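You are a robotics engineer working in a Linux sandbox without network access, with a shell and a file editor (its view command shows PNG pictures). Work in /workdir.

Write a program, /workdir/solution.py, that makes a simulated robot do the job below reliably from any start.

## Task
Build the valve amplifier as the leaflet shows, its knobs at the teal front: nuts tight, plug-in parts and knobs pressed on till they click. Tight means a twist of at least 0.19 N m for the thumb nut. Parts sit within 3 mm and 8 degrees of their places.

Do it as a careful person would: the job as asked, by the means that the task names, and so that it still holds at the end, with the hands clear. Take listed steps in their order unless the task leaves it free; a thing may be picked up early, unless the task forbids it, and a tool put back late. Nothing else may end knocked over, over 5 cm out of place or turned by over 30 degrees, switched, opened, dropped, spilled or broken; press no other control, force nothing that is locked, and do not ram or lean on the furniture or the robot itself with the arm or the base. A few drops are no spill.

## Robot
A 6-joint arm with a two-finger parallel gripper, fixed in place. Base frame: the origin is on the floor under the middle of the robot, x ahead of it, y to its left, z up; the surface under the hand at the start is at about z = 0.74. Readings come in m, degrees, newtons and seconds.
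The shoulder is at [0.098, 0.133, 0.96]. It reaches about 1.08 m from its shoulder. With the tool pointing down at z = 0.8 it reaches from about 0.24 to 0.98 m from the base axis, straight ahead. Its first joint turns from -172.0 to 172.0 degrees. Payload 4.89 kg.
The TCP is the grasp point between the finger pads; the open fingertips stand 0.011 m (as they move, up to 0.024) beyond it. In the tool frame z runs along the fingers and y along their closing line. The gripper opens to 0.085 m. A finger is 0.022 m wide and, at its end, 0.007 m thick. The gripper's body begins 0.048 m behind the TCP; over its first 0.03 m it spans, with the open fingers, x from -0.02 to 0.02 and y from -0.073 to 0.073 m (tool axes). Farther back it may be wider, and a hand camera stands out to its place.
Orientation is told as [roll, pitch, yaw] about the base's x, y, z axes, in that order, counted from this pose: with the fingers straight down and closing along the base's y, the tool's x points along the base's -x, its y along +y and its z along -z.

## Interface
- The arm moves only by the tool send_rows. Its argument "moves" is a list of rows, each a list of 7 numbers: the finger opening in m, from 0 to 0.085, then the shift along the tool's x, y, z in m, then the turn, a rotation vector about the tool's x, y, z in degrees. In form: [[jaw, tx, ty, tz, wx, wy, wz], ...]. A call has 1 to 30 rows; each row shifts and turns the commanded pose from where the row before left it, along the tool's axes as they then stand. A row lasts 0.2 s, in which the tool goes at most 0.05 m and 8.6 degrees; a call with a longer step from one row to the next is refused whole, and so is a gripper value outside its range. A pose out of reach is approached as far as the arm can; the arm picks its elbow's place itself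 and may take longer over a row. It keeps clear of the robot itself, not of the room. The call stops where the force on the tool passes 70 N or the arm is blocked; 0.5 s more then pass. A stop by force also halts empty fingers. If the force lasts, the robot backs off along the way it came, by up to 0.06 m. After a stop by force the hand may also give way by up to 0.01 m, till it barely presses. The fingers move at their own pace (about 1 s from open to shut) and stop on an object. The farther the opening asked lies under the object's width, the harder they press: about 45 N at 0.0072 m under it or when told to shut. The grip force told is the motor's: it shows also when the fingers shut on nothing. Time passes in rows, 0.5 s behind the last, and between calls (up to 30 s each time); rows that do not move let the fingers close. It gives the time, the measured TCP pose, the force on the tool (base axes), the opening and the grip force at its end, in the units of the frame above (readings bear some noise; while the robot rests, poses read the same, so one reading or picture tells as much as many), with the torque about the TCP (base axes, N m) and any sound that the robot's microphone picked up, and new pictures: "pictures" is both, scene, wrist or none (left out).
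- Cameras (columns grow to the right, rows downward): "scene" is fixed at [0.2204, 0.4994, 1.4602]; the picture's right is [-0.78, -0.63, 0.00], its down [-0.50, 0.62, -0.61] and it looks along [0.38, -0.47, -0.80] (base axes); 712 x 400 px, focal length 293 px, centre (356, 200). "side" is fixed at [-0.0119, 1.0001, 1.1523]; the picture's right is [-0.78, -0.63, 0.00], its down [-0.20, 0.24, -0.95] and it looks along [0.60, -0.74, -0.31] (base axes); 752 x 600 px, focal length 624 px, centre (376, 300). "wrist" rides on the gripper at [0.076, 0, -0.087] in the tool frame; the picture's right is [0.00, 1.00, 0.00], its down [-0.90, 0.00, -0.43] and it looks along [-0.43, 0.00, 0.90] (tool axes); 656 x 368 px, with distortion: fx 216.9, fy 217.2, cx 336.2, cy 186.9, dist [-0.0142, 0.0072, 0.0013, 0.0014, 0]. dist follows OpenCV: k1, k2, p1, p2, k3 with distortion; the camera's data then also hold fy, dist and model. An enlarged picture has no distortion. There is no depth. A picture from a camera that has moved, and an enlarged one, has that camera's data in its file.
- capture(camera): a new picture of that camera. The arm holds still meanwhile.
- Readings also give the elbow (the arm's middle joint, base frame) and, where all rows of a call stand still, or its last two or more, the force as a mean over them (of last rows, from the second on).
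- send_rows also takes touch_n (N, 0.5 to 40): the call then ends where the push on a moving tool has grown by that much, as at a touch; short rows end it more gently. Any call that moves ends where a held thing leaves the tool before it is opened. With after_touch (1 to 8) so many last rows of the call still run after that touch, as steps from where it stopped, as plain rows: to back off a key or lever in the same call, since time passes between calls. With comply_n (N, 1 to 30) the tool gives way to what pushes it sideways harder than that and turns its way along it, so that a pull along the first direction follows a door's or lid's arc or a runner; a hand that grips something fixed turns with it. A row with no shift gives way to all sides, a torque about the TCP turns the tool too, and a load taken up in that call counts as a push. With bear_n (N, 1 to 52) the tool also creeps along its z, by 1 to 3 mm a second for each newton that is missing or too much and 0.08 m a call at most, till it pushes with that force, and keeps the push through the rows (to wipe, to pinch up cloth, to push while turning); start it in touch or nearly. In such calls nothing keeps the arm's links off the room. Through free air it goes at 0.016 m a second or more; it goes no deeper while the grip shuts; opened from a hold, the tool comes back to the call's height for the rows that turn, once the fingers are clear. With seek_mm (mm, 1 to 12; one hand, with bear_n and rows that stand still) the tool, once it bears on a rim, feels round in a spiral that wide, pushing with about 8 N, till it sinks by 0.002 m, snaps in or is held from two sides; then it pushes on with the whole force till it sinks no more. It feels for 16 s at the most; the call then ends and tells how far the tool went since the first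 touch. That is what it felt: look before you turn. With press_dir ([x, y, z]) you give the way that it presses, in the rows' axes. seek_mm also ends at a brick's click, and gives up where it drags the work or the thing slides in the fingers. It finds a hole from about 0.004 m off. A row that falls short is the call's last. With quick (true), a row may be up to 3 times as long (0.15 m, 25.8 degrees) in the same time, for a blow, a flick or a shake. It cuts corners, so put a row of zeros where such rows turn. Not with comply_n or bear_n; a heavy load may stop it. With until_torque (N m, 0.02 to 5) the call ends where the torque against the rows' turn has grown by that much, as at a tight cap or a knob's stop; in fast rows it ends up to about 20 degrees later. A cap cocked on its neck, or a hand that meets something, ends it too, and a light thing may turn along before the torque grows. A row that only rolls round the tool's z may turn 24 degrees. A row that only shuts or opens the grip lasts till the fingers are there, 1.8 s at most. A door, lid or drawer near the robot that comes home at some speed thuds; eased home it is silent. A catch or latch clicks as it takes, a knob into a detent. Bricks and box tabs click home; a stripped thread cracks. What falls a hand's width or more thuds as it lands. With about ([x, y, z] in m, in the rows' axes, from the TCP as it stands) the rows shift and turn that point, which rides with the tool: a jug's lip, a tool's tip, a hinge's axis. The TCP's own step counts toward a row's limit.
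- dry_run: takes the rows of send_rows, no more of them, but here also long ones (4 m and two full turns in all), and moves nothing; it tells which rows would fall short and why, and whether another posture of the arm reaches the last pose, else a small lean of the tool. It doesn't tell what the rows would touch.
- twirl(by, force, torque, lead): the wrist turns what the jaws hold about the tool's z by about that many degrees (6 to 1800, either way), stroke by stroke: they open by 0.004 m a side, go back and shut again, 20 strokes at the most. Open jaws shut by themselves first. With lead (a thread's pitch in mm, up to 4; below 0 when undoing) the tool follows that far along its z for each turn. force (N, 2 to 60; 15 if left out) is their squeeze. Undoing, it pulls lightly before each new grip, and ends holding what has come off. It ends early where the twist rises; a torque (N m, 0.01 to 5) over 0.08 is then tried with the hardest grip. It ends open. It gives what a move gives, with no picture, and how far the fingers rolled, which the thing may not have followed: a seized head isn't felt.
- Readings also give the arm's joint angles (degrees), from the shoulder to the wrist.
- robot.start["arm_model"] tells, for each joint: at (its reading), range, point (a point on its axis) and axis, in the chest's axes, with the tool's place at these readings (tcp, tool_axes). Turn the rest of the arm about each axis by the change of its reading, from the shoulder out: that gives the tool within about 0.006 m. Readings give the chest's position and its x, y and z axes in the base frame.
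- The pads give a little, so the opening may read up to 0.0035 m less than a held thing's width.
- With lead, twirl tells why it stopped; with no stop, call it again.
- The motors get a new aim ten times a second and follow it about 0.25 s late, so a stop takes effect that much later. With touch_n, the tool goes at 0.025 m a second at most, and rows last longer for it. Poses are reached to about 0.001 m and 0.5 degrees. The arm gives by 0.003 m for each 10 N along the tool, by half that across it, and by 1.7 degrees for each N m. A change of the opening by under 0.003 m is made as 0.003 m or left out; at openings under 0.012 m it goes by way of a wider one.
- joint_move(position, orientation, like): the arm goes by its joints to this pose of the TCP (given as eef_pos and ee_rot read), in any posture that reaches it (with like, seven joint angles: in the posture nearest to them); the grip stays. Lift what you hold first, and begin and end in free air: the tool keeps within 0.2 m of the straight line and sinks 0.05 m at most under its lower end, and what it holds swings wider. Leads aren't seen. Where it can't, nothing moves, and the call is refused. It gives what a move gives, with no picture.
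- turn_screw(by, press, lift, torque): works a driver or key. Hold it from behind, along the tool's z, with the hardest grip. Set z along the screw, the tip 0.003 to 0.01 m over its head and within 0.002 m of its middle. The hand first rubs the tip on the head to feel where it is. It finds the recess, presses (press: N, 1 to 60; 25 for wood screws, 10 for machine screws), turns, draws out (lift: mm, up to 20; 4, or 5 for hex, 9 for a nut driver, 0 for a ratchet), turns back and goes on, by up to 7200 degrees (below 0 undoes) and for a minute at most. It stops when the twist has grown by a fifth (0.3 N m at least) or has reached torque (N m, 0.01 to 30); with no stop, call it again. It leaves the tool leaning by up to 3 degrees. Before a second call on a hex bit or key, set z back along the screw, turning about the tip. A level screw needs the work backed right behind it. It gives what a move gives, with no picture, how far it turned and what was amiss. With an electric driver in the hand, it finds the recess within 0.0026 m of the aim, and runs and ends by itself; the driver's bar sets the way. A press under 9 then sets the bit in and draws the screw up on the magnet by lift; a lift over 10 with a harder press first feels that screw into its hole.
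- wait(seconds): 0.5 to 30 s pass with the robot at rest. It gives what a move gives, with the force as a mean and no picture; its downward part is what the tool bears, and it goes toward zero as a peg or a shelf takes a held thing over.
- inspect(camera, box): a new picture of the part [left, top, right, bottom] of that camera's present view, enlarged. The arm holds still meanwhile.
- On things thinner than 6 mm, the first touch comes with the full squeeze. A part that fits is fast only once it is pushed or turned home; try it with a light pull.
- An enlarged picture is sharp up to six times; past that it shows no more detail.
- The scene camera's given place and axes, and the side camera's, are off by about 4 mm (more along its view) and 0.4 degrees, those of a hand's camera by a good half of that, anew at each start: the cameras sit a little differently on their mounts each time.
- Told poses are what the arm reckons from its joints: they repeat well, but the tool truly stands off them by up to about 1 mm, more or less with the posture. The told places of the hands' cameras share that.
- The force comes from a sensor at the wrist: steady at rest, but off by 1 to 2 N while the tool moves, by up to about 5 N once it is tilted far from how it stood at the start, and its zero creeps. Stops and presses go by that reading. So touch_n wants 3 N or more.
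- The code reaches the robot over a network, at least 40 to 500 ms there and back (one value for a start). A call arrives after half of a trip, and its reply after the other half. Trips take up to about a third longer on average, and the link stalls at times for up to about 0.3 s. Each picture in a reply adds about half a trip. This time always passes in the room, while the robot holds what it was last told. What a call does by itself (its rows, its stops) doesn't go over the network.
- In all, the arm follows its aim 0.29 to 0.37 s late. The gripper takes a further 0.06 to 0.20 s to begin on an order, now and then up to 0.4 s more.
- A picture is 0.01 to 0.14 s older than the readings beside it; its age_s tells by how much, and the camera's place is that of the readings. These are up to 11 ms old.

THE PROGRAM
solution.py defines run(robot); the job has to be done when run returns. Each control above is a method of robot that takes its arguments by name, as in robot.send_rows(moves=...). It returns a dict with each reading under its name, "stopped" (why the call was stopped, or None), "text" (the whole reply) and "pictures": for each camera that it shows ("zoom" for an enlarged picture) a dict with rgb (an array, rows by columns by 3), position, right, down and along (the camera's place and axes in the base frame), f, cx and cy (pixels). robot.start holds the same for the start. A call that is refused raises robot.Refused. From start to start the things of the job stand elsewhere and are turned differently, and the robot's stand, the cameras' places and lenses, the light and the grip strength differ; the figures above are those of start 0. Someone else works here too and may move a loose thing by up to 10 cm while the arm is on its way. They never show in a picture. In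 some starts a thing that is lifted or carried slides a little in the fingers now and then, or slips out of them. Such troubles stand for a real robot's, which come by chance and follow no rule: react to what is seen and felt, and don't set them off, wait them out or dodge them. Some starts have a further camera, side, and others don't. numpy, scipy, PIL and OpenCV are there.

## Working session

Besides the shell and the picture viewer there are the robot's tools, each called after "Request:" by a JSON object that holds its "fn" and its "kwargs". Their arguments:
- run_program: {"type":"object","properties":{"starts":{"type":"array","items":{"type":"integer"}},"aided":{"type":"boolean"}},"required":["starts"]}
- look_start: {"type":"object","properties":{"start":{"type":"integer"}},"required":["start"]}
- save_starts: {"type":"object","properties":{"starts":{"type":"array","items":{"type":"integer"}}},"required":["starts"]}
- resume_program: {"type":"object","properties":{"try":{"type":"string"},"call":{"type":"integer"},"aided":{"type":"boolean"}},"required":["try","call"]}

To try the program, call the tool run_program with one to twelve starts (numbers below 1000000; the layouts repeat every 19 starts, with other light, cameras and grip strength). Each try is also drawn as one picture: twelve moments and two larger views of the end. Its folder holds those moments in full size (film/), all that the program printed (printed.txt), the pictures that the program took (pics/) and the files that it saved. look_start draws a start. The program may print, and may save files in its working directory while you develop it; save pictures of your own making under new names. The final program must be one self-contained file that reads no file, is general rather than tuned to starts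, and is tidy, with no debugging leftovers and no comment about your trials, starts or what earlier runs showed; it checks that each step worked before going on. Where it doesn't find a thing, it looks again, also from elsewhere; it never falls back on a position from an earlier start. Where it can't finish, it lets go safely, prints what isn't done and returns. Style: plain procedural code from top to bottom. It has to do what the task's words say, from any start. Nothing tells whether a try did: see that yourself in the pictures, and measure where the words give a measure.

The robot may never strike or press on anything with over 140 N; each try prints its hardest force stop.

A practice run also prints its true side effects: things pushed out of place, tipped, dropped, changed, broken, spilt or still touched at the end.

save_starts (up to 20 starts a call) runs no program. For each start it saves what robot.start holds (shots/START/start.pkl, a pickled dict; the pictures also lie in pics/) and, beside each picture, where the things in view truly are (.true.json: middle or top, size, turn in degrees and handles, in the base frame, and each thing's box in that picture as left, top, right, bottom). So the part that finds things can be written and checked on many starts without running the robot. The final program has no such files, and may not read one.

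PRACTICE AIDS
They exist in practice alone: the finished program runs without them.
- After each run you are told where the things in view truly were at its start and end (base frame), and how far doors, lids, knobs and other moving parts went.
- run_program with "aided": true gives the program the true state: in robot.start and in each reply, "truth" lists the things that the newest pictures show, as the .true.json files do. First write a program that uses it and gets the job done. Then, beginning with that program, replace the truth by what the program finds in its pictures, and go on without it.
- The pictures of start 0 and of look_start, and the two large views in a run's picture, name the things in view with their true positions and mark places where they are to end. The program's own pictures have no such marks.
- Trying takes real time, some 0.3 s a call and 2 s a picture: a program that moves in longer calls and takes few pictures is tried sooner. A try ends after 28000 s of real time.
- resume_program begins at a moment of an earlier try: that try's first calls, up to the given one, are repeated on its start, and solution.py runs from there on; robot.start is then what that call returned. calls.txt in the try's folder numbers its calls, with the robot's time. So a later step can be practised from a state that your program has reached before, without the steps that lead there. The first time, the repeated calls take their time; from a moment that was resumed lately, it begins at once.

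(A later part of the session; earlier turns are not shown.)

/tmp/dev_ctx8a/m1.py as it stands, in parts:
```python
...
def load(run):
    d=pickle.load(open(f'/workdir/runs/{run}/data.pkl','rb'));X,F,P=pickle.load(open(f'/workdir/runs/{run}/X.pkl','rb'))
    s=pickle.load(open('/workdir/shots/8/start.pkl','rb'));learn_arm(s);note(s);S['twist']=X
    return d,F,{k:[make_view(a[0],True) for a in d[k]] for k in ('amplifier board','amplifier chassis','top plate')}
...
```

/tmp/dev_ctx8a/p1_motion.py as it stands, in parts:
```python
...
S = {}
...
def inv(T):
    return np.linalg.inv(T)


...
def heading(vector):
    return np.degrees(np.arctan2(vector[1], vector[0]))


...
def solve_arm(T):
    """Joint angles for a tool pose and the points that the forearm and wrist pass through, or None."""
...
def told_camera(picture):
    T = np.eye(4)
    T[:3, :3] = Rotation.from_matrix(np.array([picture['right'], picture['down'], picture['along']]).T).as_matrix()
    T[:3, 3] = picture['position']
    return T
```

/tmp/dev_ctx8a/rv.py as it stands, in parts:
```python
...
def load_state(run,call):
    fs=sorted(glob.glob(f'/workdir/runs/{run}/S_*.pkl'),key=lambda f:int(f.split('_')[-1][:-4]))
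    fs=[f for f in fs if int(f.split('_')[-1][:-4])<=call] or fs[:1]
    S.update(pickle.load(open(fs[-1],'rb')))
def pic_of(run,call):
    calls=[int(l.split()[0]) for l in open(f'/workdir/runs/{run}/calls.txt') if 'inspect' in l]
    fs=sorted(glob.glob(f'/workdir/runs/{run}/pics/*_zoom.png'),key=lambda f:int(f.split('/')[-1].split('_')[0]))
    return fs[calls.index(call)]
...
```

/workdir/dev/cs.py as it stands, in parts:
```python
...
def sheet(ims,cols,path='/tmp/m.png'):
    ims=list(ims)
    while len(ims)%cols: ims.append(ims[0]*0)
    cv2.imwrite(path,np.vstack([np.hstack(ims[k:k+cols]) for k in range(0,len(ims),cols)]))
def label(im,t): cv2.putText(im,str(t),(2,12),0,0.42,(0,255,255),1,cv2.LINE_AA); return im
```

```bash
cd /workdir; sed -n 290,540p dev/p7_job.py; cat dev/p0_debug.py dev/inject.py dev/cs.py dev/build.py
```

```text
    miss = inv(grasp) @ S['tool']
    S['held'], S['width'], S['grip'] = thing, reply['width'], inv(G @ pose(miss[:3, 3] * (1, 0, 1), turn_of(miss) * (0, 1, 0)))
    S['picked'] = thing['T'], S['grip']
    S['seen'], score, _ = seen_in_hand(S['grip'], (3, 1.5, 3, 1.5, 3, 1.5))
    log('held', score, (middle_of(kind, S['seen']) - middle_of(kind, S['grip'])) / MM, turn_of(S['seen'] @ inv(S['grip'])))
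    return True


def lift(height):
    """Rise; a small part that stands is drawn along its own axis, for it may stand in a hole."""
    T = S['tool'] @ S['grip'] if S['held'] and S['held']['kind'] not in BIG else np.eye(4)
    move(between(S['aim'], at(S['aim'], S['aim'][:3, 3] + height * (T[:3, 2] if upright(T) else UP)), 0.01))


def height_above(goal):
    return (middle_of(S['held']['kind'], S['tool'] @ S['grip']) - middle_of(S['held']['kind'], goal))[2]


def lower(goal, force=5):
    """Lower the held part straight down till it touches. Gives its height above the goal."""
    move(between(S['aim'], raised(S['aim'], -max(0, height_above(goal)) - 8 * MM), 2 * MM), touch_n=force)
    log('lower', height_above(goal) / MM, S['reply']['contact_force'], S['reply']['stopped'] is not None)
    return height_above(goal)


def press(goal, force, **options):
    """Push the held part down with a force. Gives its height above the goal."""
    move([S['aim']] * 5, bear_n=force, press_dir=(-S['aim'][2, :3]).tolist(), **options)
    log('press', force, options, inv(goal) @ S['tool'] @ S['grip'], S['reply']['contact_force'], S['clicked'], S['reply']['stopped'])
    return height_above(goal)


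def release(by):
    """Open the fingers and rise."""
    thing, S['held'] = S['held'], None
    thing['T'] = S['tool'] @ S['grip']
    send([S['aim']], S['width'] + by)
    move(between(S['aim'], raised(S['aim'], 0.06), 0.02))


def set_down(goal):
    """Put the held part on the table."""
    thing = S['held']
    travel(raised(goal, 0.018) @ inv(S['grip']))
    if lower(goal, 4) > 9 * MM:
        S['clutter'].append((SOLID[thing['kind']], goal))
        raise Trouble('the place on the table is taken')
    release(16 * MM)
    thing['T'], thing['known'] = at(goal, (*thing['T'][:2, 3], goal[2, 3])), False


def park():
    """Put the held part down the way up that it was found: where it came from, or else on the bare table."""
    thing, (origin, S['grip']) = S['held'], S['picked']
    goals = [goal for goal, _ in sorted(free_poses(thing, squared_up(origin), S['tool'][:3, 3]), key=lambda item: item[1])]
    awkward = thing['kind'] == 'valve' or gap(SOLID[thing['kind']], origin, [(SOLID[t['kind']], t['T']) for t in mounted()]) < 5 * MM
    for goal in goals + [origin] if awkward or S['doubt'] > 2 else [origin]:
        hand = goal @ inv(S['grip'])
        if goal is origin or room(hand, S['width'] + 16 * MM, standing(thing)) > MM and solve_arm(raised(hand, 0.09)):
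            return set_down(goal)


def check_assembly(seat, hover):
    """With a part in the hand, see where the assembly now is; a large part is held aside for that."""
    deck, thing = top_deck(), S['held']
    if thing['kind'] in BIG:
        points = apply(deck['T'], outline(SOLID[deck['kind']].tobytes())[0][::4])
        options = [raised(hover @ pose((x, y, 0)), z) for x in (0, -0.06, 0.06) for y in (-0.17, -0.12, 0.12, 0.17) for z in (0.03, 0.08)]
        options = [T for T in options if room(T, S['width'], standing(thing)) > 0.01 and gap(SOLID[thing['kind']], T @ S['grip'], standing(thing)) > 0.01]
        lens = dict(S['lens'], centre=np.array([S['lens']['cx'], S['lens']['cy']]), on_hand=True, opening=S['width'])
        sight = lambda T: in_sight(dict(lens, told=T @ S['mount'], tool=T), points, [(SOLID[thing['kind']], T @ S['grip'])]).mean()
        hover = max(options, key=sight, default=hover)
    travel(hover)
    thing['T'] = S['tool'] @ S['grip']
    view = look_at(deck)
    T, score = fit(SHAPE[deck['kind']], deck['T'], [view], (3, 3, 0, 0, 0, 2), others=standing(deck))
    shift = np.linalg.norm((T @ inv(deck['seat']) @ seat - S['chassis'] @ seat)[:3, 3])
    log('deck', score, inv(deck['T']) @ T)
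    snap('deck', view, [(SHAPE[deck['kind']], T)], standing(deck))
    if score < 0.5 or shift > 3 * MM:
        S['studied'] = None
        raise Trouble('the assembly has moved')
    if thing['kind'] not in BIG:
        place_assembly(deck, T)


def tighten(nut, goal):
    """Start a nut on its thread with one long turn, then run it down. The hand is set right after every few strokes."""
    wrist = S['reply']['joint angles'][-1]
    turned = lambda angle: S['aim'] @ S['grip'] @ yawed((0, 0, 0), -angle) @ inv(S['grip'])
    hand = at(turned(-wrist), (*(S['aim'] @ S['grip'])[:2, 3], (goal @ inv(S['grip']))[2, 3] + 1.5 * MM))
    move([turned(angle) for angle in np.arange(0, max(1, 165 - wrist), 8)], bear_n=4)
    log('started', height_above(goal) / MM, S['reply']['contact_force'], S['reply']['stopped'])
    S['held'], stop, tight = None, None, False
    for _ in range(12):
        send([S['aim']], S['width'] + 9 * MM)
        move(between(S['aim'], hand, 2 * MM), touch_n=8)
        if 'torque' in str(stop):
            view = look(middle_of('nut', goal), 0.025)
            T, score = fit(SHAPE['nut'], goal, [view], (0.3, 0.3, 5, 1, 1, 0))
            log('nut', score, inv(goal) @ T)
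            snap('nut', view, [(SHAPE['nut'], T)])
            tight = score > 0.45 and T[2, 3] < goal[2, 3] + 2 * MM
        if tight:
            break
        reply = note(S['robot'].twirl(by=450, force=15, torque=NUT_TORQUE, lead=0.9))
        S['aim'], S['jaw'], stop = S['tool'], reply['width'], reply['stopped']
        log('twirl', reply.get('fingers rolled'), stop, inv(hand) @ S['tool'], reply['width'] / MM)
        if reply['width'] < S['width']:
            break
    send([S['aim']], S['width'] + 9 * MM)
    move(between(S['aim'], raised(S['aim'], 0.06), 0.02))
    if not tight:
        nut['T'] = goal
        forget(nut)
        raise Trouble('the nut did not run down tight')


def push_home(kind, goal):
    """Lower the held part and work it down for as long as it gets deeper. Gives True once it is home."""
    entry, before, S['clicked'] = FITS[kind][1] * MM, np.inf, False
    for _ in range(4):
        height = lower(goal)
        if kind in CLICKING and not S['clicked']:
            height = press(goal, 10)
        if height < entry or S['clicked'] or height > before - 0.7 * MM:
            break
        before = height
        press(goal, 10, seek_mm=4)
    for force in (36, 45) if kind in CLICKING and height < entry else ():
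        if not S['clicked']:
            press(goal, force)
    return S['clicked'] if kind in CLICKING else height < entry


def on_seat(kind, goal):
    """Whether the held part stands on its seat already."""
    T = inv(goal) @ S['tool'] @ S['grip']
    return np.hypot(*T[:2, 3]) < 3 * MM and T[2, 2] > 0.99 and (kind in ROUND or T[0, 0] > 0.99)


def insert(thing, seat):
    """Bring the held part over its seat and put it home."""
    kind, hover, goal = thing['kind'], FITS[thing['kind']][0] * MM, S['chassis'] @ seat
    if kind == 'nut' and (arm := solve_arm(goal @ inv(S['grip']))):
        seat = seat @ yawed((0, 0, 0), arm[0][5] + 160)
    home = on_seat(kind, goal) and push_home(kind, goal)
    for _ in range(2):
        if not home:
            lift(0.04)
            check_assembly(seat, raised(S['chassis'] @ seat, hover) @ inv(S['grip']))
            goal = S['chassis'] @ seat
            travel(raised(goal, hover) @ inv(S['grip']))
            check_grip()
            move(between(S['aim'], raised(goal, hover - 5 * MM) @ inv(S['grip'])))
            home = push_home(kind, goal)
    if not home:
        raise Trouble(f'the {kind} does not go home')
    if kind in CLICKING:
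        move([S['aim']] * 3, bear_n=2)
    if kind == 'nut':
        tighten(thing, goal)
    else:
        release(12 * MM if kind in BIG else 6 * MM)
    thing['seat'], thing['T'] = seat, S['chassis'] @ seat


# ---------------------------------------------------------------- the job

def advance(kind):
    """Do the next thing that brings a part of this kind to its seat. Gives True once it is there."""
    if not mounted():
        chassis = loose('chassis')[0]
        chassis['seat'], S['chassis'] = np.eye(4), chassis['T']
    if S['studied'] is None or S['studied'] == 'chassis' != top_deck()['kind']:
        study_assembly()
    S['sights'] = S['sights'] or views_of(top_deck(), AROUND, 0.24, 30 * MM)
    things = loose(kind)
    things = things[:1] if on_assembly(things[0]) else things
    for S['cramped'], thing in itertools.product((False, True), things):
        if not thing['known']:
            identify(thing)
        if choice := next_move(thing, S['chassis'] @ S['seat']):
            break
    else:
        forget(things[0])
        raise Trouble(f'the {kind} cannot be gripped where it lies')
    G, width, goal, direct = choice
    log('plan', kind, direct, G, goal)
    if not pick(thing, G, width):
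        return False
    if direct:
        insert(thing, inv(S['chassis']) @ goal)
    else:
        lift(0.04)
        set_down(goal)
    return direct


def back_off():
    """Get the hand clear and empty after trouble."""
    lift(np.clip(0.13 - lowest(hand_shape(OPEN), S['aim']), 0, 0.07))
    if S['held']:
        park()


def install(kind, seat):
    """Do one step of the leaflet, starting anew after trouble. Gives True once it is done."""
    S['seat'], S['doubt'], S['sights'], troubled = seat, 0, [], False
    for _ in range(24):
        try:
            if troubled:
                back_off()
            troubled = False
            if advance(kind):
                return True
        except Exception as trouble:
            print(f'{kind}: {trouble}')
            log('trouble', trouble)
            S['doubt'], troubled = S['doubt'] + 1, True
            if S['doubt'] > 11:
                break
    return False


def withdraw():
    """Put down whatever is still in the hand and take the hand clear."""
    if S['held']:
        drop = lowest(SOLID[S['held']['kind']], S['tool'] @ S['grip'])
        send(between(S['aim'], raised(S['aim'], -drop - 5 * MM), 0.01), touch_n=5)
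        send([S['aim']], S['width'] + 16 * MM)
    send(between(S['aim'], raised(S['aim'], 0.1)))


def run(robot):
    S.clear()
    S.update(robot=robot, things=[], clutter=[], rests=[], lost={}, refuted=[], held=None, jaw=OPEN, table=0.74, centre=None,
             tint=np.array([85.0, 115.0, 140.0]), twist=np.eye(4), certainty=np.diag(np.array([1.5, 1.5, 4, 0.4, 0.4, 0.4]) ** -2.0),
             looks=1, surveys=0, tiles=[], studied=None, dice=np.random.default_rng(0))
    learn_arm(robot.start)
    note(robot.start)
    steps = list(STEPS)
    while steps and install(steps[0][0], pose(np.array(steps[0][1:]) * MM)):
        log('DONE', steps[0][0])
        steps.pop(0)
    withdraw()
    print('Not done: ' + ', '.join(step[0] for step in steps) if steps else 'The amplifier is built.')


# DEBUG BEGIN
import time
def _f(x):
    if isinstance(x, np.ndarray) and x.shape == (4, 4):
        return '<' + ' '.join(f'{v:.1f}' for v in x[:3, 3] * 1000) + '|' + ' '.join(f'{v:.1f}' for v in turn_of(x)) + '>'
    if isinstance(x, (np.ndarray, list, tuple)):
        return '[' + ' '.join(_f(v) for v in x) + ']'
    if isinstance(x, (float, np.floating)):
        return f'{x:.2f}' if abs(x) > 0.02 or x == 0 else f'{x:.4f}'
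    return str(x)
def log(*a):
    with open('log.txt', 'a') as f:
        f.write(f"{S['reply'].get('clock', 0):6.0f} c{S.get('calls', 0)} " + ' '.join(_f(x) for x in a) + '\n')
    if a[0] in ('found', 'plan') and TRUTH and mounted():
        T = a[3] if a[0] == 'found' else min([t for t in S['things'] if t['kind'] == a[1] and t['seat'] is None], key=lambda t: t['known'] is False)['T']
        c = [t for l in TRUTH for t in l if a[1] in t['name']]
        if c and a[0] == 'found':
            t = min(c[::-1], key=lambda t: round(np.linalg.norm(middle_of(a[1], T) - t['centre']), 3))
            log('  truth', (middle_of(a[1], T) - t['centre']) / MM, {k: t[k] for k in t if k not in ('name', 'box', 'handles')})
    if a[0] == 'trouble' and not isinstance(a[1], Trouble):
        import traceback
        log('EXC', traceback.format_exc())
    if a[0] in ('DONE', 'trouble'):
        import pickle
        pickle.dump(_state(), open(f"S_{S.get('calls', 0)}.pkl", 'wb'))
def _light(v): return {k: v[k] for k in ('call', 'frame', 'stock', 'tool', 'opening', 'earlier') if k in v}
def _state():
    return {k: [_light(v) for v in S[k]] if k in ('tiles', 'sights') else S[k] for k in S if k not in ('robot', 'reply', 'lens')}
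def snap_pair(view, earlier): view['earlier'] = _light(earlier)
def snap_case(name, views, thing):
    import pickle
    if name == 'confirm' and (len(views) < 2 or not S['doubt']): return
    truth = [[t for t in l if thing['kind'] in t['name']] for l in TRUTH]
    pickle.dump(dict(S=_state(), views=[_light(v) for v in views], thing=thing, truth=truth), open(f"case_{S['calls']}_{name}.pkl", 'wb'))
_shoot = shoot
def shoot(frame): return _shoot(frame) | {'call': S['calls']}
def snap(name, view, items, others=()):
    S['snaps'] = S.get('snaps', 0) + 1
    im = np.clip(view['rgb'][..., ::-1] * 1.2, 0, 255).astype(np.uint8)
    for shape, T in items:
        p, w = visible_edges(shape, T, view, others)
        if len(p) == 0: continue
        n, o, s = find_edges(view, apply(T, p), w @ T[:3, :3].T, 1.0)
        for (u, v), oo, ss in zip(project(view, apply(T, p))[0], o, s):
            cv2.circle(im, (int(u * 16), int(v * 16)), 14, (0, 255, 255) if abs(oo) < 1.3 and ss > .5 else (255, 0, 255), -1, cv2.LINE_AA, 4)
    cv2.imwrite(f"d{S['reply'].get('clock', 0):04.0f}_{S['snaps']}_{name}.jpg", im[::-1, ::-1])
def snap_face(face):
    S['snaps'] = S.get('snaps', 0) + 1
    cv2.imwrite(f"d{S['reply'].get('clock', 0):04.0f}_{S['snaps']}_face.jpg", np.clip(face[::-1] ** 2, 0, 255).astype(np.uint8))
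INJECT = None
TRUTH = []
class _Count:
    def __init__(self, robot): self._r = robot
    def __getattr__(self, k):
        v = getattr(self._r, k)
        if k in ('start', 'Refused'): return v
        def call(**kw):
            r = INJECT(self._r, kw) if k == 'send_rows' and INJECT else v(**kw)
            if r.get('truth'): TRUTH.append(r['truth']); del TRUTH[:-14]
            S['calls'] = S.get('calls', 0) + 1
            odd = {q: r[q] for q in r if q not in ('eef_pos','ee_rot','contact_force','ft_torque','width','grip_force','joint angles','stopped','text','pictures','elbow','chest position','chest axes','truth','clock','mean force','fingers rolled','strokes') and not q.startswith(('joints allow','stopped in'))}
            if r.get('stopped') and 'changed by as much' not in r['stopped']: odd['stopped'] = r['stopped']
            if odd and k != 'inspect': log('   !', k, str(odd)[:400])
            return r
        return call
_run = run
def run(robot):
    try:
        _run(_Count(robot))
    finally:
        log('cpu', time.process_time())
# DEBUG END

# dev: drop things on purpose
_st = {'lift': None, 'left': None, 'rng': None, 'step': None}
RATE = {'board': 0.5, 'plate': 0.5, 'capacitor': 0.5, 'sleeve': 0.6, 'nut': 0.5}
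def INJECT(robot, kw):
    if _st['rng'] is None:
        _st['rng'] = np.random.default_rng(int(abs(robot.start['pictures']['scene']['position'][0]) * 1e6) + int(robot.start['pictures']['scene']['rgb'][::9, ::9].sum()))
    rng = _st['rng']
    if S['held'] is not None and _st['lift'] is not S['picked']:
        _st['lift'], kind = S['picked'], S['held']['kind']
        fresh = _st['step'] != (kind, S['seat'].tobytes()) and upright(S['picked'][0])
        way = np.linalg.norm((S['chassis'] @ S['seat'] - S['picked'][0])[:2, 3])
        _st['left'] = rng.uniform(0.04, way + 0.15) if fresh and rng.random() < RATE.get(kind, 0.8) else None
    if S['held'] is None or _st['left'] is None or 'bear_n' in kw:
        return robot.send_rows(**kw)
    rows, kind = kw['moves'], S['held']['kind']
    for i, row in enumerate(rows):
        _st['left'] -= np.linalg.norm(row[1:4])
        if _st['left'] < 0:
            _st['left'], _st['step'] = None, (kind, S['seat'].tobytes())
            more = (rows[i:i + 3] + [[0] * 7] * 3)[:3]
            if i > 26:
                robot.send_rows(moves=rows[:i]); S['calls'] += 1; rows, i = rows[i:], 0
            r = robot.send_rows(**dict(kw, moves=rows[:i] + [[S['width'] + 0.008, *m[1:]] for m in more]))
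            log('INJECTED', kind, inv(S['chassis']) @ pose(np.array(r['eef_pos']) - (0, 0, 0.024)))
            return dict(r, stopped='the held thing left the tool')
    return robot.send_rows(**kw)
def tighten(nut, goal):
    wrist = S['reply']['joint angles'][-1]
    turned = lambda angle: S['aim'] @ S['grip'] @ yawed((0, 0, 0), -angle) @ inv(S['grip'])
    move([turned(angle) for angle in np.arange(0, max(1, 165 - wrist), 8)], bear_n=4)
    release(9 * MM)
# dev: recovery cases of a run
exec(open('/workdir/dev/rv.py').read())
import os
np.set_printoptions(precision=3,suppress=True,linewidth=200)
_calls={}
def view_of(run,light):
    if run not in _calls:
        calls=[int(l.split()[0]) for l in open(f'/workdir/runs/{run}/calls.txt') if 'inspect' in l]
        fs=sorted(glob.glob(f'/workdir/runs/{run}/pics/*_zoom.png'),key=lambda f:int(f.split('/')[-1].split('_')[0]))
        _calls[run]=dict(zip(calls,fs))
    f=_calls[run][light['call']]
    j=json.load(open(f[:-3]+'json')); j['rgb']=cv2.imread(f)[...,::-1].copy()
    S['reply']={'width':light['opening']}
    return make_view(j,True)|{k:light[k] for k in ('call','frame','stock')}
def load_case(f):
    run=f.split('/')[-2]; c=pickle.load(open(f,'rb')); S.clear(); S.update(c['S']); c['run']=run
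    c['light']=c['views']; c['views']=[view_of(run,l) for l in c['light']]
    return c
def cases(pat,name):
    return sorted(glob.glob(f'/workdir/runs/{pat}/case_*_{name}.pkl'),key=lambda f:(f.split('/')[-2],int(f.split('_')[-2])))
def case_file(start,call):
    run=sorted(glob.glob(f'/workdir/runs/*_start{start}'))[-1]
    fs=sorted(glob.glob(run+'/case_*.pkl'),key=lambda f:abs(int(f.split('_')[-2])-call))
    return fs[0]
def overlay(view,items,others=(),gain=1.3):
    im=np.clip(view['rgb'][...,::-1]*gain,0,255).astype(np.uint8).copy()
    for shape,T,col in items:
        p,w=visible_edges(shape,T,view,others)
        if len(p):
            for u,v in project(view,apply(T,p))[0]: cv2.circle(im,(int(u*16),int(v*16)),14,col,-1,cv2.LINE_AA,4)
    return im
def crop(im,view,point,size,out=220):
    (u,v),d=project(view,point); r=size*view['f']/d
    M=np.array([[-out/2/r,0,out/2+u*out/2/r],[0,-out/2/r,out/2+v*out/2/r]])
    return cv2.warpAffine(im,M,(out,out),flags=cv2.INTER_AREA)
def sheet(ims,cols,path='/tmp/m.png'):
    ims=list(ims)
    while len(ims)%cols: ims.append(ims[0]*0)
    cv2.imwrite(path,np.vstack([np.hstack(ims[k:k+cols]) for k in range(0,len(ims),cols)]))
def label(im,t): cv2.putText(im,str(t),(2,12),0,0.42,(0,255,255),1,cv2.LINE_AA); return im
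import sys,re
parts=['p1_motion','p2_shapes','p3_fit','p4_parts','p5_plan','p6_find','p7_job']
src=''.join(open(f'/workdir/dev/{p}.py').read() for p in parts)
if 'final' in sys.argv:
    src=''.join(l for l in src.splitlines(True) if not re.match(r'\s*(log|snap\w*)\(',l))
else:
    src+=open('/workdir/dev/p0_debug.py').read()
    if len(sys.argv)>1: src+=open(sys.argv[1]).read()
open('/workdir/solution.py','w').write(src)
compile(src,'solution','exec')
print(len(src.splitlines()),'lines')
```

```bash
cd /workdir; cat dev/rv.py dev/pp.py; ls runs/034_start115 | grep -v jpg | head -50; grep -n "" runs/034_start115/log.txt | sed -n '/c7[0-9][0-9] /,$p' | cut -c1-230 | head -70
```

```text
# dev: rebuild views from a run's pictures
import json,glob,pickle
exec(open('/workdir/dev/devlib.py').read())
exec(open('/workdir/dev/p7_job.py').read())
log=lambda *a:None
snap=lambda *a:None
snap_face=lambda *a:None
def load_state(run,call):
    fs=sorted(glob.glob(f'/workdir/runs/{run}/S_*.pkl'),key=lambda f:int(f.split('_')[-1][:-4]))
    fs=[f for f in fs if int(f.split('_')[-1][:-4])<=call] or fs[:1]
    S.update(pickle.load(open(fs[-1],'rb')))
def pic_of(run,call):
    calls=[int(l.split()[0]) for l in open(f'/workdir/runs/{run}/calls.txt') if 'inspect' in l]
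    fs=sorted(glob.glob(f'/workdir/runs/{run}/pics/*_zoom.png'),key=lambda f:int(f.split('/')[-1].split('_')[0]))
    return fs[calls.index(call)]
def load_view(run,call,opening=0.085):
    f=pic_of(run,call)
    j=json.load(open(f[:-3]+'json'))
    j['rgb']=cv2.imread(f)[...,::-1].copy()
    S['reply']={'width':opening}
    return make_view(j,True)
exec(open('/workdir/dev/rv.py').read())
import sys,os
fs=[]
for a in sys.argv[1:]:
    s,c=a.split(':'); r=os.path.basename(sorted(glob.glob(f'/workdir/runs/*_start{s}'))[-1])
    calls=[int(l.split()[0]) for l in open(f'/workdir/runs/{r}/calls.txt') if 'inspect' in l]
    c=[k for k in calls if k>=int(c)][0]
    im=np.clip(cv2.imread(pic_of(r,c))[::-1,::-1]*1.2,0,255).astype(np.uint8); im=cv2.resize(im,(500,280),interpolation=cv2.INTER_AREA)
    cv2.putText(im,f'{s}:{c}',(3,14),0,0.5,(0,255,255),1); fs.append(im)
while len(fs)%3: fs.append(fs[0]*0)
cv2.imwrite('/tmp/m.png',np.vstack([np.hstack(fs[k:k+3]) for k in range(0,len(fs),3)]))
S_1006.pkl
S_1029.pkl
S_1064.pkl
S_1111.pkl
S_1132.pkl
S_1155.pkl
S_1176.pkl
S_1199.pkl
S_128.pkl
S_168.pkl
S_176.pkl
S_199.pkl
S_220.pkl
S_280.pkl
S_312.pkl
S_389.pkl
S_405.pkl
S_459.pkl
S_494.pkl
S_544.pkl
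S_582.pkl
S_64.pkl
S_644.pkl
S_685.pkl
S_712.pkl
S_733.pkl
S_771.pkl
S_792.pkl
S_824.pkl
S_902.pkl
S_914.pkl
S_937.pkl
S_960.pkl
S_983.pkl
calls.txt
case_1000_spots.pkl
case_1006_confirm.pkl
case_1023_spots.pkl
case_1029_confirm.pkl
case_1046_spots.pkl
case_1060_spots.pkl
case_1064_confirm.pkl
case_1081_spots.pkl
case_1111_confirm.pkl
case_1128_spots.pkl
case_1132_confirm.pkl
case_1149_spots.pkl
case_1155_confirm.pkl
case_1172_spots.pkl
case_1176_confirm.pkl
311:  1520 c702 shut sleeve 14.00 15.00 32.60 [1.60 0.60 -0.30]
312:  1520 c703 held 0.87 [0.08 0.0087 0.46] [0.17 -0.16 -0.0002]
313:  1525 c706 deck 0.83 <0.0 0.0 0.0|0.0 -0.0 0.2>
314:  1527 c708 grip sleeve 0.80 0.85 [0.07 -0.0108 -0.11] [0.04 0.07 0.0001]
315:  1536 c710 lower -0.20 [1.60 0.40 0.30] True
316:  1538 c712 DONE sleeve
317:  1563 c724 confirm sleeve 0.84 1 [0.67 -0.24 0.0000] [-0.0000 -0.0000 1.00]
318:  1563 c724 plan sleeve True <0.0 0.0 41.5|127.3 127.3 0.0> <635.4 -518.1 765.0|-0.0 -0.0 48.9>
319:  1568 c726 confirm sleeve 0.98 1 [-0.16 -0.31 0.0000] [0.0000 0.0000 1.00]
320:  1574 c729 shut sleeve 14.00 15.00 32.80 [2.00 0.80 1.00]
321:  1574 c730 held 0.84 [-0.28 0.07 0.62] [-0.15 -0.0024 0.0008]
322:  1576 c731 INJECTED sleeve <80.9 -48.0 102.2|0.0 0.0 -3.9>
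323:  1576 c732    ! send_rows {'heard': 'thud', 'stopped': 'the held thing left the tool'}
324:  1580 c733 trouble the sleeve slipped out of the fingers
325:  1608 c750 spots sleeve [[0.88 [604.69 -554.44 748.04]] [0.26 [558.69 -502.44 802.04]] [0.16 [826.69 -818.44 754.04]]]
326:  1608 c750 found sleeve 0.88 <620.3 -545.5 747.5|107.0 27.8 -114.1>
327:  1608 c750   truth [-0.53 0.24 1.58] {'centre': [0.606, -0.554, 0.747], 'size': [0.015, 0.015, 0.034], 'yaw': 120.0, 'tilt': 90, 'foot_top_z': [0.737, 0.757]}
328:  1622 c756 confirm sleeve 0.79 1 [0.19 -0.0116 -0.0000] [-0.0000 0.0000 1.00]
329:  1622 c756 plan sleeve True <0.0 0.0 41.5|178.5 -23.5 0.0> <635.4 -518.1 765.0|-0.0 0.0 153.9>
330:  1628 c758 confirm sleeve 0.95 1 [-0.42 -0.03 0.0000] [0.0000 0.0000 1.00]
331:  1634 c761 shut sleeve 14.00 15.00 32.90 [1.10 0.00 0.10]
332:  1634 c762 held 0.74 [-1.20 -0.12 1.61] [0.23 0.80 0.0020]
333:  1642 c765 deck 0.90 <-0.2 -0.4 0.0|0.0 0.0 0.0>
334:  1644 c767 grip sleeve 0.73 0.61 [0.38 0.11 -0.52] [0.03 -0.74 -0.0052]
335:  1652 c769 lower -0.10 [2.10 1.20 0.40] True
336:  1655 c771 DONE sleeve
337:  1682 c783 confirm sleeve 0.75 1 [0.22 -0.11 0.0000] [-0.0000 -0.0000 1.00]
338:  1682 c783 plan sleeve True <0.0 0.0 41.5|127.3 127.3 0.0> <467.0 -433.9 765.0|-0.0 0.0 48.9>
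339:  1686 c785 confirm sleeve 0.96 1 [-0.25 -0.19 0.0000] [-0.0000 -0.0000 1.00]
340:  1692 c788 shut sleeve 14.70 15.00 32.90 [1.20 0.30 0.30]
341:  1692 c789 held 0.73 [-0.24 0.0115 0.13] [0.25 -0.09 -0.0046]
342:  1695 c790 INJECTED sleeve <-256.4 -325.7 117.8|0.0 0.0 -3.9>
343:  1695 c791    ! send_rows {'stopped': 'the held thing left the tool'}
344:  1697 c792 trouble the sleeve slipped out of the fingers
345:  1728 c809 spots sleeve [[0.79 [290.69 -852.44 760.04]] [0.66 [6.69 -934.44 748.04]] [0.66 [40.69 -896.44 748.04]]]
346:  1728 c809 found sleeve 0.79 <291.0 -852.7 742.2|-1.8 1.1 115.1>
347:  1728 c809   truth [-0.22 -0.23 2.22] {'centre': [0.291, -0.852, 0.757], 'size': [0.015, 0.015, 0.034], 'yaw': 9.0, 'tilt': 0, 'foot_top_z': [0.74, 0.774]}
348:  1742 c815 askew 0.45 0.93 <290.7 -851.6 775.2|153.7 93.2 -0.7>
349:  1742 c815 confirm sleeve 0.93 1 [-0.16 0.49 -1.04] [-0.0040 -0.0076 -1.00]
350:  1742 c815 plan sleeve False <0.0 0.0 -0.5|0.0 0.0 180.0> <374.7 -504.4 774.0|155.9 -90.0 -0.0>
351:  1748 c817 confirm sleeve 0.95 1 [-0.11 -0.08 -0.0000] [-0.0040 -0.0076 -1.00]
352:  1754 c820 shut sleeve 14.70 15.00 32.80 [1.80 0.70 0.00]
353:  1754 c821 held 0.91 [-2.12 0.02 1.55] [-0.53 0.79 0.0006]
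354:  1757 c823    ! send_rows {'stopped': 'stopped in row 14: the held thing left the tool; the commanded pose is now the measured one'}
355:  1762 c824 trouble the sleeve slipped out of the fingers
356:  1792 c841 spots sleeve [[0.80 [364.69 -640.44 754.04]] [0.66 [6.69 -934.44 748.04]] [0.66 [40.69 -896.44 748.04]]]
357:  1792 c841 found sleeve 0.80 <366.2 -639.4 774.8|167.9 54.0 -14.6>
358:  1792 c841   truth [-1.15 -1.12 1.10] {'centre': [0.365, -0.64, 0.757], 'size': [0.015, 0.015, 0.034], 'yaw': -75.0, 'tilt': 0, 'foot_top_z': [0.74, 0.774]}
359:  1806 c847 confirm sleeve 0.84 1 [1.80 1.02 -0.49] [0.0056 -0.0007 -1.00]
360:  1806 c847 plan sleeve False <12.3 0.0 4.7|68.9 -0.0 -166.3> <566.7 -312.4 774.0|177.3 -31.3 -0.0>
361:  1811 c849 confirm sleeve 0.90 1 [-0.04 0.28 -0.0000] [0.0056 0.0003 -1.00]
362:  1811 c849 plan sleeve False <0.0 17.7 2.7|27.4 -27.4 86.9> <348.5 -584.4 747.5|20.5 -116.4 -116.4>
363:  1822 c852 confirm sleeve 0.81 1 [-0.63 -0.66 -0.0000] [0.0056 -0.0000 -1.00]
364:  1828 c855 shut sleeve 14.00 15.00 33.00 [1.90 0.90 1.10]
365:  1828 c856 held 0.94 [-0.21 0.05 -0.41] [-0.35 -1.51 0.24]
366:  1842 c860 lower -0.52 [1.80 1.10 2.70] True
367:  1858 c868 askew 0.67 0.73 <348.5 -583.2 747.6|-83.2 58.2 84.2>
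368:  1858 c868 confirm sleeve 0.73 1 [-0.09 0.69 0.27] [-0.34 0.94 0.0119]
369:  1858 c868 plan sleeve False <-19.8 0.0 29.3|166.3 0.0 68.9> <566.7 -312.4 740.0|0.0 0.0 140.0>
370:  1865 c870 confirm sleeve 0.86 1 [-0.13 -0.19 -0.0000] [-0.34 0.94 0.0119]
371:  1871 c873 shut sleeve 13.60 15.00 33.30 [2.20 3.20 -0.50]
372:  1871 c874 held 0.85 [0.75 0.04 -0.51] [-0.15 -0.27 -0.18]
373:  1881 c877 lower -0.65 [1.90 1.30 3.30] True
374:  1896 c885 confirm sleeve 0.75 1 [-0.84 0.66 0.0000] [-0.0000 -0.0000 1.00]
375:  1896 c885 plan sleeve True <0.0 0.0 41.5|178.5 23.5 0.0> <467.0 -433.9 765.0|-0.0 0.0 123.9>
376:  1900 c887 confirm sleeve 0.97 1 [0.27 -0.26 0.0000] [-0.0000 -0.0000 1.00]
377:  1906 c890 shut sleeve 14.70 15.00 33.10 [2.00 1.60 0.20]
378:  1906 c891 held 0.83 [-0.56 0.03 -0.22] [-0.02 -0.11 -0.0003]
379:  1910 c894 deck 0.87 <0.1 -0.7 0.0|-0.0 -0.0 -0.2>
380:  1912 c896 grip sleeve 0.77 0.77 [0.06 0.0103 -0.0149] [0.0122 0.28 -0.0008]
```

```bash
cd /workdir; ls runs/034_start115/film runs/034_start115/*.png runs/034_start115/pics | head -40; cat runs/034_start115/printed.txt | tail -30; ls shots | head -30
```

```text
runs/034_start115/film.png

runs/034_start115/film:
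00_0s.png
01_87s.png
02_163s.png
03_234s.png
04_366s.png
05_567s.png
06_884s.png
07_1161s.png
08_1441s.png
09_1686s.png
10_2073s.png
11_2542s.png

runs/034_start115/pics:
000_scene.json
000_scene.png
000_side.json
000_side.png
000_wrist.json
000_wrist.png
001_wrist.json
001_wrist.png
004_zoom.json
004_zoom.png
006_zoom.json
006_zoom.png
009_zoom.json
009_zoom.png
011_zoom.json
011_zoom.png
014_zoom.json
014_zoom.png
016_zoom.json
016_zoom.png
019_zoom.json
019_zoom.png
021_zoom.json
transformer: the transformer is not where it was
transformer: the transformer cannot be gripped where it lies
transformer: the transformer is not where it was
transformer: the transformer slipped out of the fingers
transformer: the transformer slipped out of the fingers
regulator: the regulator slipped out of the fingers
regulator: the regulator slipped out of the fingers
relay: the relay slipped out of the fingers
relay: the relay slipped out of the fingers
relay: the relay slipped out of the fingers
sleeve: the sleeve slipped out of the fingers
sleeve: the sleeve slipped out of the fingers
sleeve: the sleeve slipped out of the fingers
sleeve: the sleeve cannot be gripped where it lies
sleeve: the sleeve cannot be gripped where it lies
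sleeve: the sleeve cannot be gripped where it lies
sleeve: the sleeve cannot be gripped where it lies
sleeve: the sleeve is not where it was
sleeve: the sleeve is not where it was
sleeve: the sleeve is not where it was
sleeve: the sleeve is not where it was
sleeve: the sleeve is not where it was
sleeve: the sleeve is not where it was
sleeve: the sleeve is not where it was
sleeve: the sleeve is not where it was
Not done: sleeve, plate, nut, nut, nut, nut, valve, valve, knob, knob, knob
0
1
10
11
12
13
14
15
16
17
18
2
3
4
5
6
7
8
9
```

View /workdir/runs/034_start115/film.png

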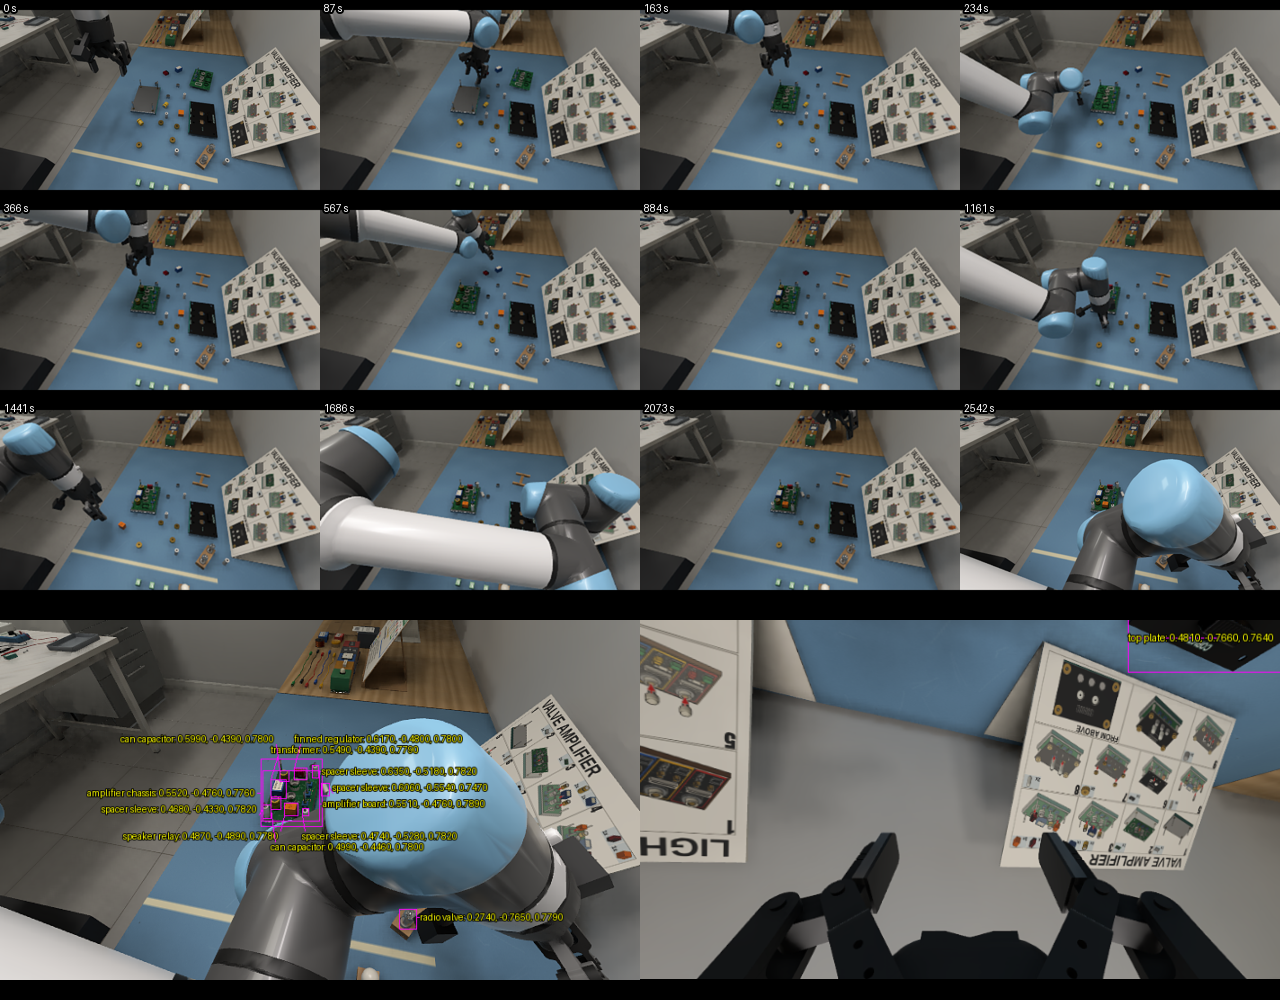

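```bash
cd /workdir; python3 - <<'E'
import cv2,numpy as np,glob
ims=[]
for k in range(19):
    f=f'shots/{k}/pics/000_scene.png'
    fs=glob.glob(f'shots/{k}/pics/*scene*.png')
    im=cv2.imread(fs[0]); im=cv2.resize(im,(475,267),interpolation=cv2.INTER_AREA)
    cv2.putText(im,str(k),(3,16),0,0.6,(0,255,255),2); ims.append(im)
ims.append(ims[0]*0)
cv2.imwrite('/tmp/m.png',np.vstack([np.hstack(ims[k:k+4]) for k in range(0,20,4)]))
E
```

```text
(no output)
```

View /tmp/m.png

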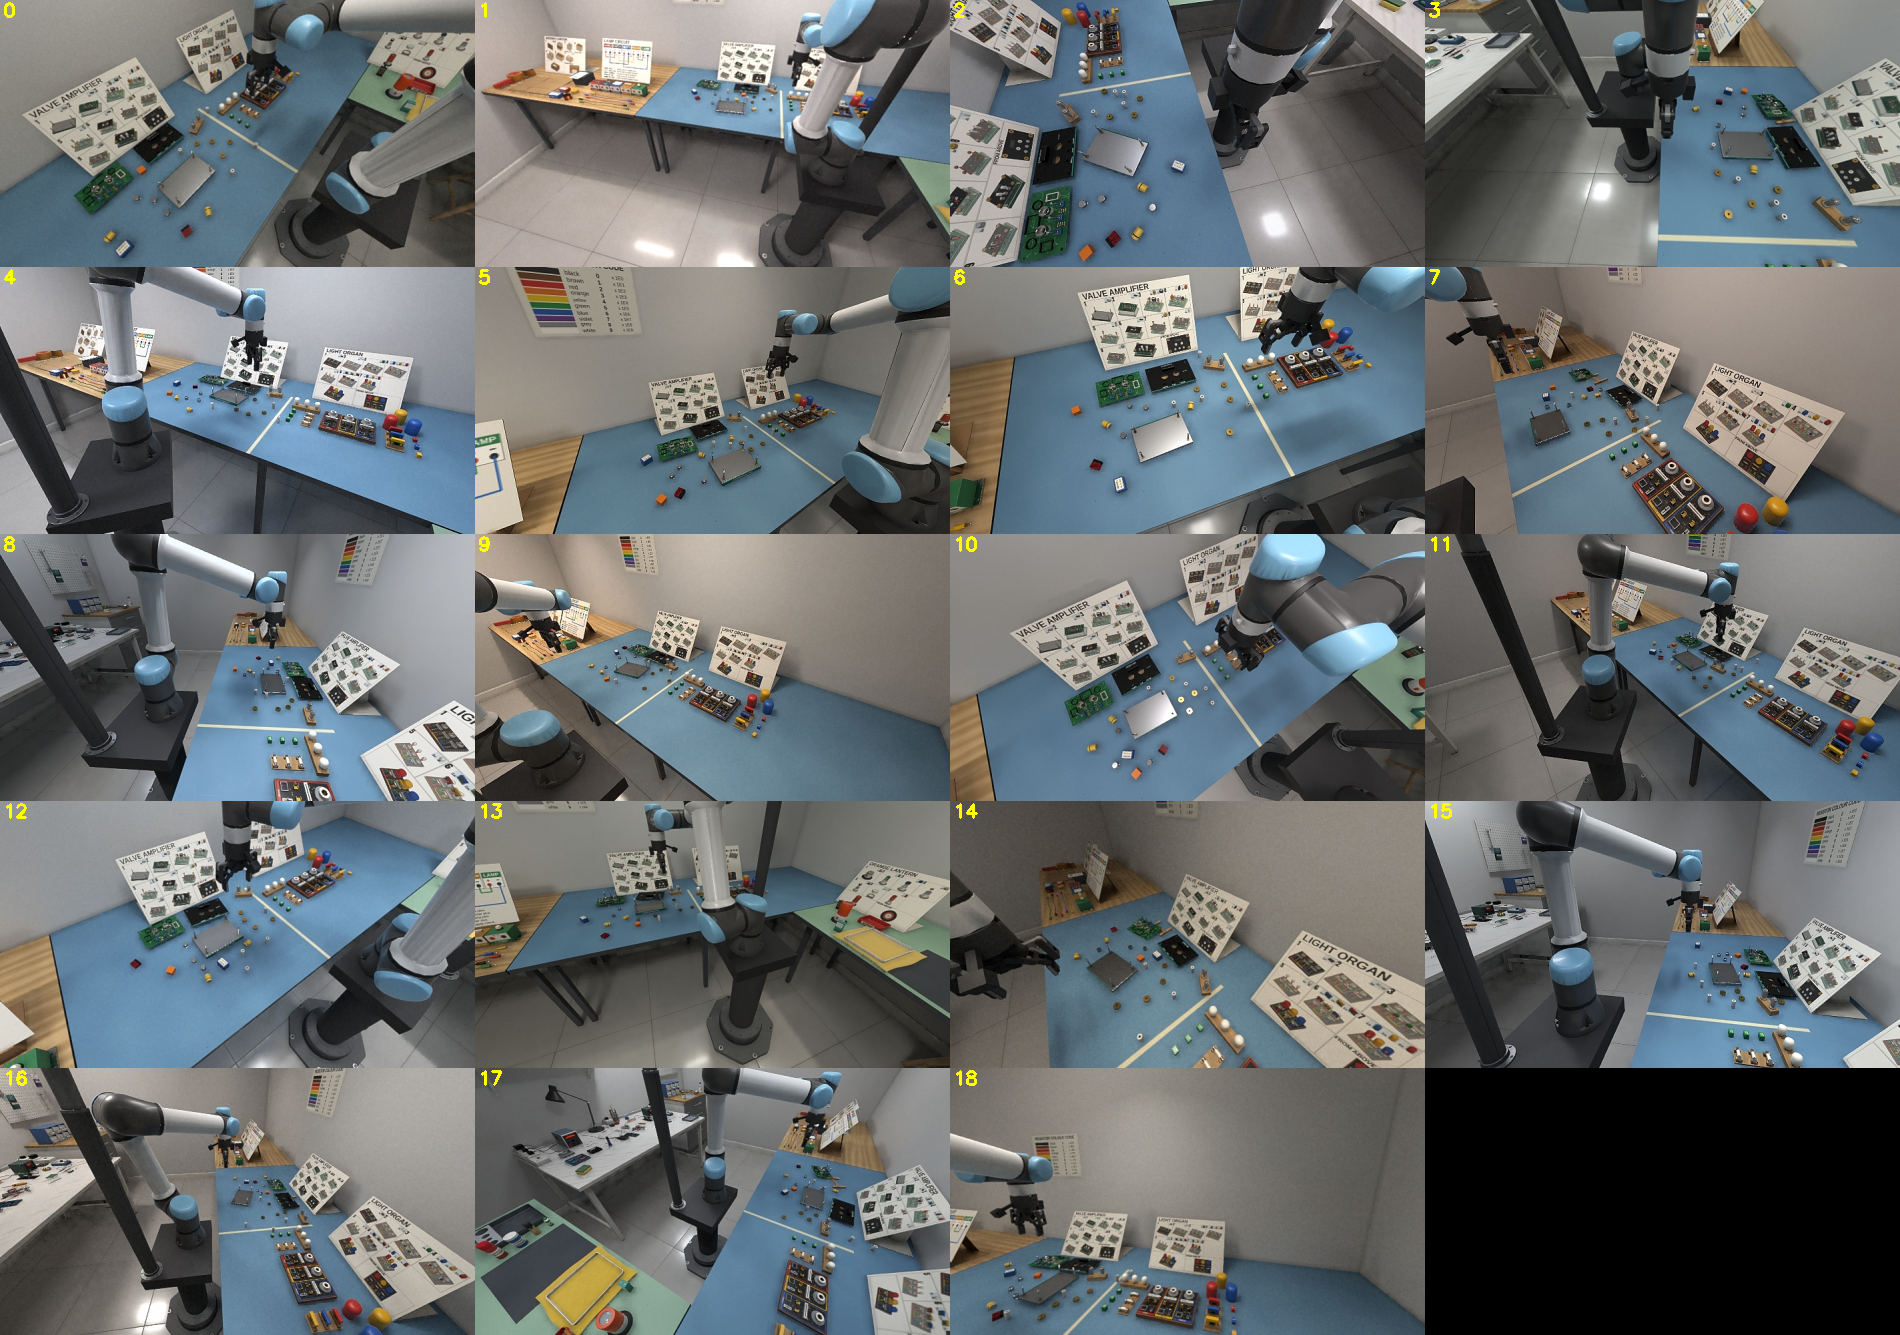

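```bash
cd /workdir; sed -n 770,793p runs/034_start115/calls.txt | cut -c1-220; python3 - <<'E'
exec(open('/workdir/dev/cs.py').read())
import json
run='034_start115'
load_state(run,792)
print([ (s.shape, T[:3,3], heading(T[:3,0])) for s,T in S['clutter'][:1]])
for c in range(771,826):
    try: f=pic_of(run,c)
    except ValueError: continue
    j=json.load(open(f[:-3]+'json')); T=told_camera(j)@inv(S['mount'])
    a=solve_arm(T)
    print(c,T[:3,3],T[:3,2],None if a is None else a[1][[3,5,6]].round(2).tolist())
E
```

```text
770 1653.3 s send_rows
771 1654.9 s send_rows
772 1659.0 s send_rows
773 1659.2 s inspect
774 1663.2 s send_rows
775 1663.4 s inspect
776 1667.4 s send_rows
777 1667.8 s inspect
778 1673.6 s send_rows
779 1673.8 s inspect
780 1677.8 s send_rows
781 1678.0 s inspect
782 1682.0 s send_rows
783 1682.2 s inspect
784 1686.4 s send_rows
785 1686.6 s inspect
786 1688.5 s send_rows
787 1690.9 s send_rows
788 1692.5 s send_rows
789 1692.8 s inspect
790 1694.7 s send_rows
791 1696.3 s send_rows
792 1697.4 s send_rows
793 1698.4 s send_rows
[((1, 7), array([ 0.531, -0.883,  0.74 ]), np.float64(179.88165424192582))]
773 [ 0.556 -0.465  0.941] [ 0.003 -0.006 -1.   ] [[0.39, -0.46, 1.18], [0.5, -0.38, 1.18], [0.56, -0.46, 1.18]]
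775 [ 0.425 -0.353  0.991] [ 0.36  -0.349 -0.865] [[0.18, -0.25, 1.15], [0.3, -0.19, 1.15], [0.34, -0.27, 1.2]]
777 [ 0.54  -0.481  0.941] [-0. -0. -1.] [[0.37, -0.47, 1.18], [0.48, -0.4, 1.18], [0.54, -0.48, 1.18]]
779 [ 0.279 -0.86   0.839] [-0.004 -0.004 -1.   ] [[0.14, -0.77, 1.08], [0.27, -0.76, 1.08], [0.28, -0.86, 1.08]]
781 [ 0.266 -0.761  0.89 ] [ 0.127 -0.486 -0.865] [[0.1, -0.57, 1.05], [0.23, -0.56, 1.05], [0.24, -0.64, 1.1]]
783 [ 0.304 -0.852  0.84 ] [ 0.002  0.003 -1.   ] [[0.16, -0.77, 1.08], [0.29, -0.75, 1.08], [0.3, -0.85, 1.08]]
785 [ 0.29  -0.851  0.841] [ 0.001 -0.    -1.   ] [[0.15, -0.77, 1.08], [0.28, -0.75, 1.08], [0.29, -0.85, 1.08]]
789 [ 0.29  -0.852  0.782] [ 0.001  0.002 -1.   ] [[0.15, -0.77, 1.02], [0.28, -0.75, 1.02], [0.29, -0.85, 1.02]]
795 [ 0.557 -0.466  0.941] [ 0.006 -0.003 -1.   ] [[0.39, -0.46, 1.18], [0.5, -0.38, 1.18], [0.56, -0.47, 1.18]]
797 [ 0.425 -0.353  0.992] [ 0.36  -0.351 -0.865] [[0.18, -0.25, 1.15], [0.3, -0.19, 1.15], [0.34, -0.27, 1.2]]
799 [ 0.539 -0.482  0.939] [-0.003  0.007 -1.   ] [[0.37, -0.47, 1.18], [0.48, -0.4, 1.18], [0.54, -0.48, 1.18]]
801 [ 0.377 -0.823  1.097] [ 0.127 -0.319 -0.939] [[0.2, -0.68, 1.29], [0.33, -0.65, 1.29], [0.35, -0.75, 1.32]]
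803 [ 0.428 -0.705  1.062] [-0.002 -0.001 -1.   ] [[0.27, -0.65, 1.3], [0.4, -0.61, 1.3], [0.43, -0.7, 1.3]]
805 [ 0.137 -0.792  1.064] [ 0.001 -0.    -1.   ] [[0.01, -0.68, 1.31], [0.14, -0.69, 1.31], [0.14, -0.79, 1.31]]
807 [ 0.3   -0.546  1.063] [ 0.003  0.002 -1.   ] [[0.15, -0.47, 1.3], [0.28, -0.45, 1.3], [0.3, -0.55, 1.3]]
809 [ 0.61  -0.689  1.094] [ 0.216 -0.264 -0.94 ] [[0.4, -0.61, 1.29], [0.51, -0.54, 1.29], [0.56, -0.63, 1.32]]
811 [ 0.279 -0.86   0.842] [ 0.    -0.001 -1.   ] [[0.14, -0.77, 1.08], [0.27, -0.76, 1.08], [0.28, -0.86, 1.08]]
813 [ 0.267 -0.762  0.891] [ 0.129 -0.482 -0.867] [[0.1, -0.57, 1.05], [0.23, -0.56, 1.05], [0.24, -0.65, 1.1]]
815 [ 0.304 -0.853  0.841] [-0.001 -0.001 -1.   ] [[0.16, -0.77, 1.08], [0.29, -0.75, 1.08], [0.3, -0.85, 1.08]]
817 [ 0.291 -0.852  0.835] [-0.003 -0.008 -1.   ] [[0.15, -0.77, 1.08], [0.28, -0.75, 1.08], [0.29, -0.85, 1.08]]
821 [ 0.291 -0.852  0.776] [-0.003 -0.006 -1.   ] [[0.15, -0.77, 1.02], [0.28, -0.75, 1.02], [0.29, -0.85, 1.02]]
```

```bash
cd /workdir; python3 - <<'E'
exec(open('/workdir/dev/cs.py').read())
import json
run='034_start115'
load_state(run,792)
ims=[]
calls=[int(l.split()[0]) for l in open(f'/workdir/runs/{run}/calls.txt') if 'inspect' in l]
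for c in calls:
    f=pic_of(run,c)
    j=json.load(open(f[:-3]+'json')); T=told_camera(j)@inv(S['mount'])
    if np.linalg.norm(T[:3,3]-(0.137,-0.792,1.064))<0.01:
        im=cv2.imread(f)[::-1,::-1]; im=cv2.resize(im,(400,225),interpolation=cv2.INTER_AREA); ims.append(label(im.copy(),c))
print(len(ims)); sheet(ims[:12],4)
E
```

```text
12
```

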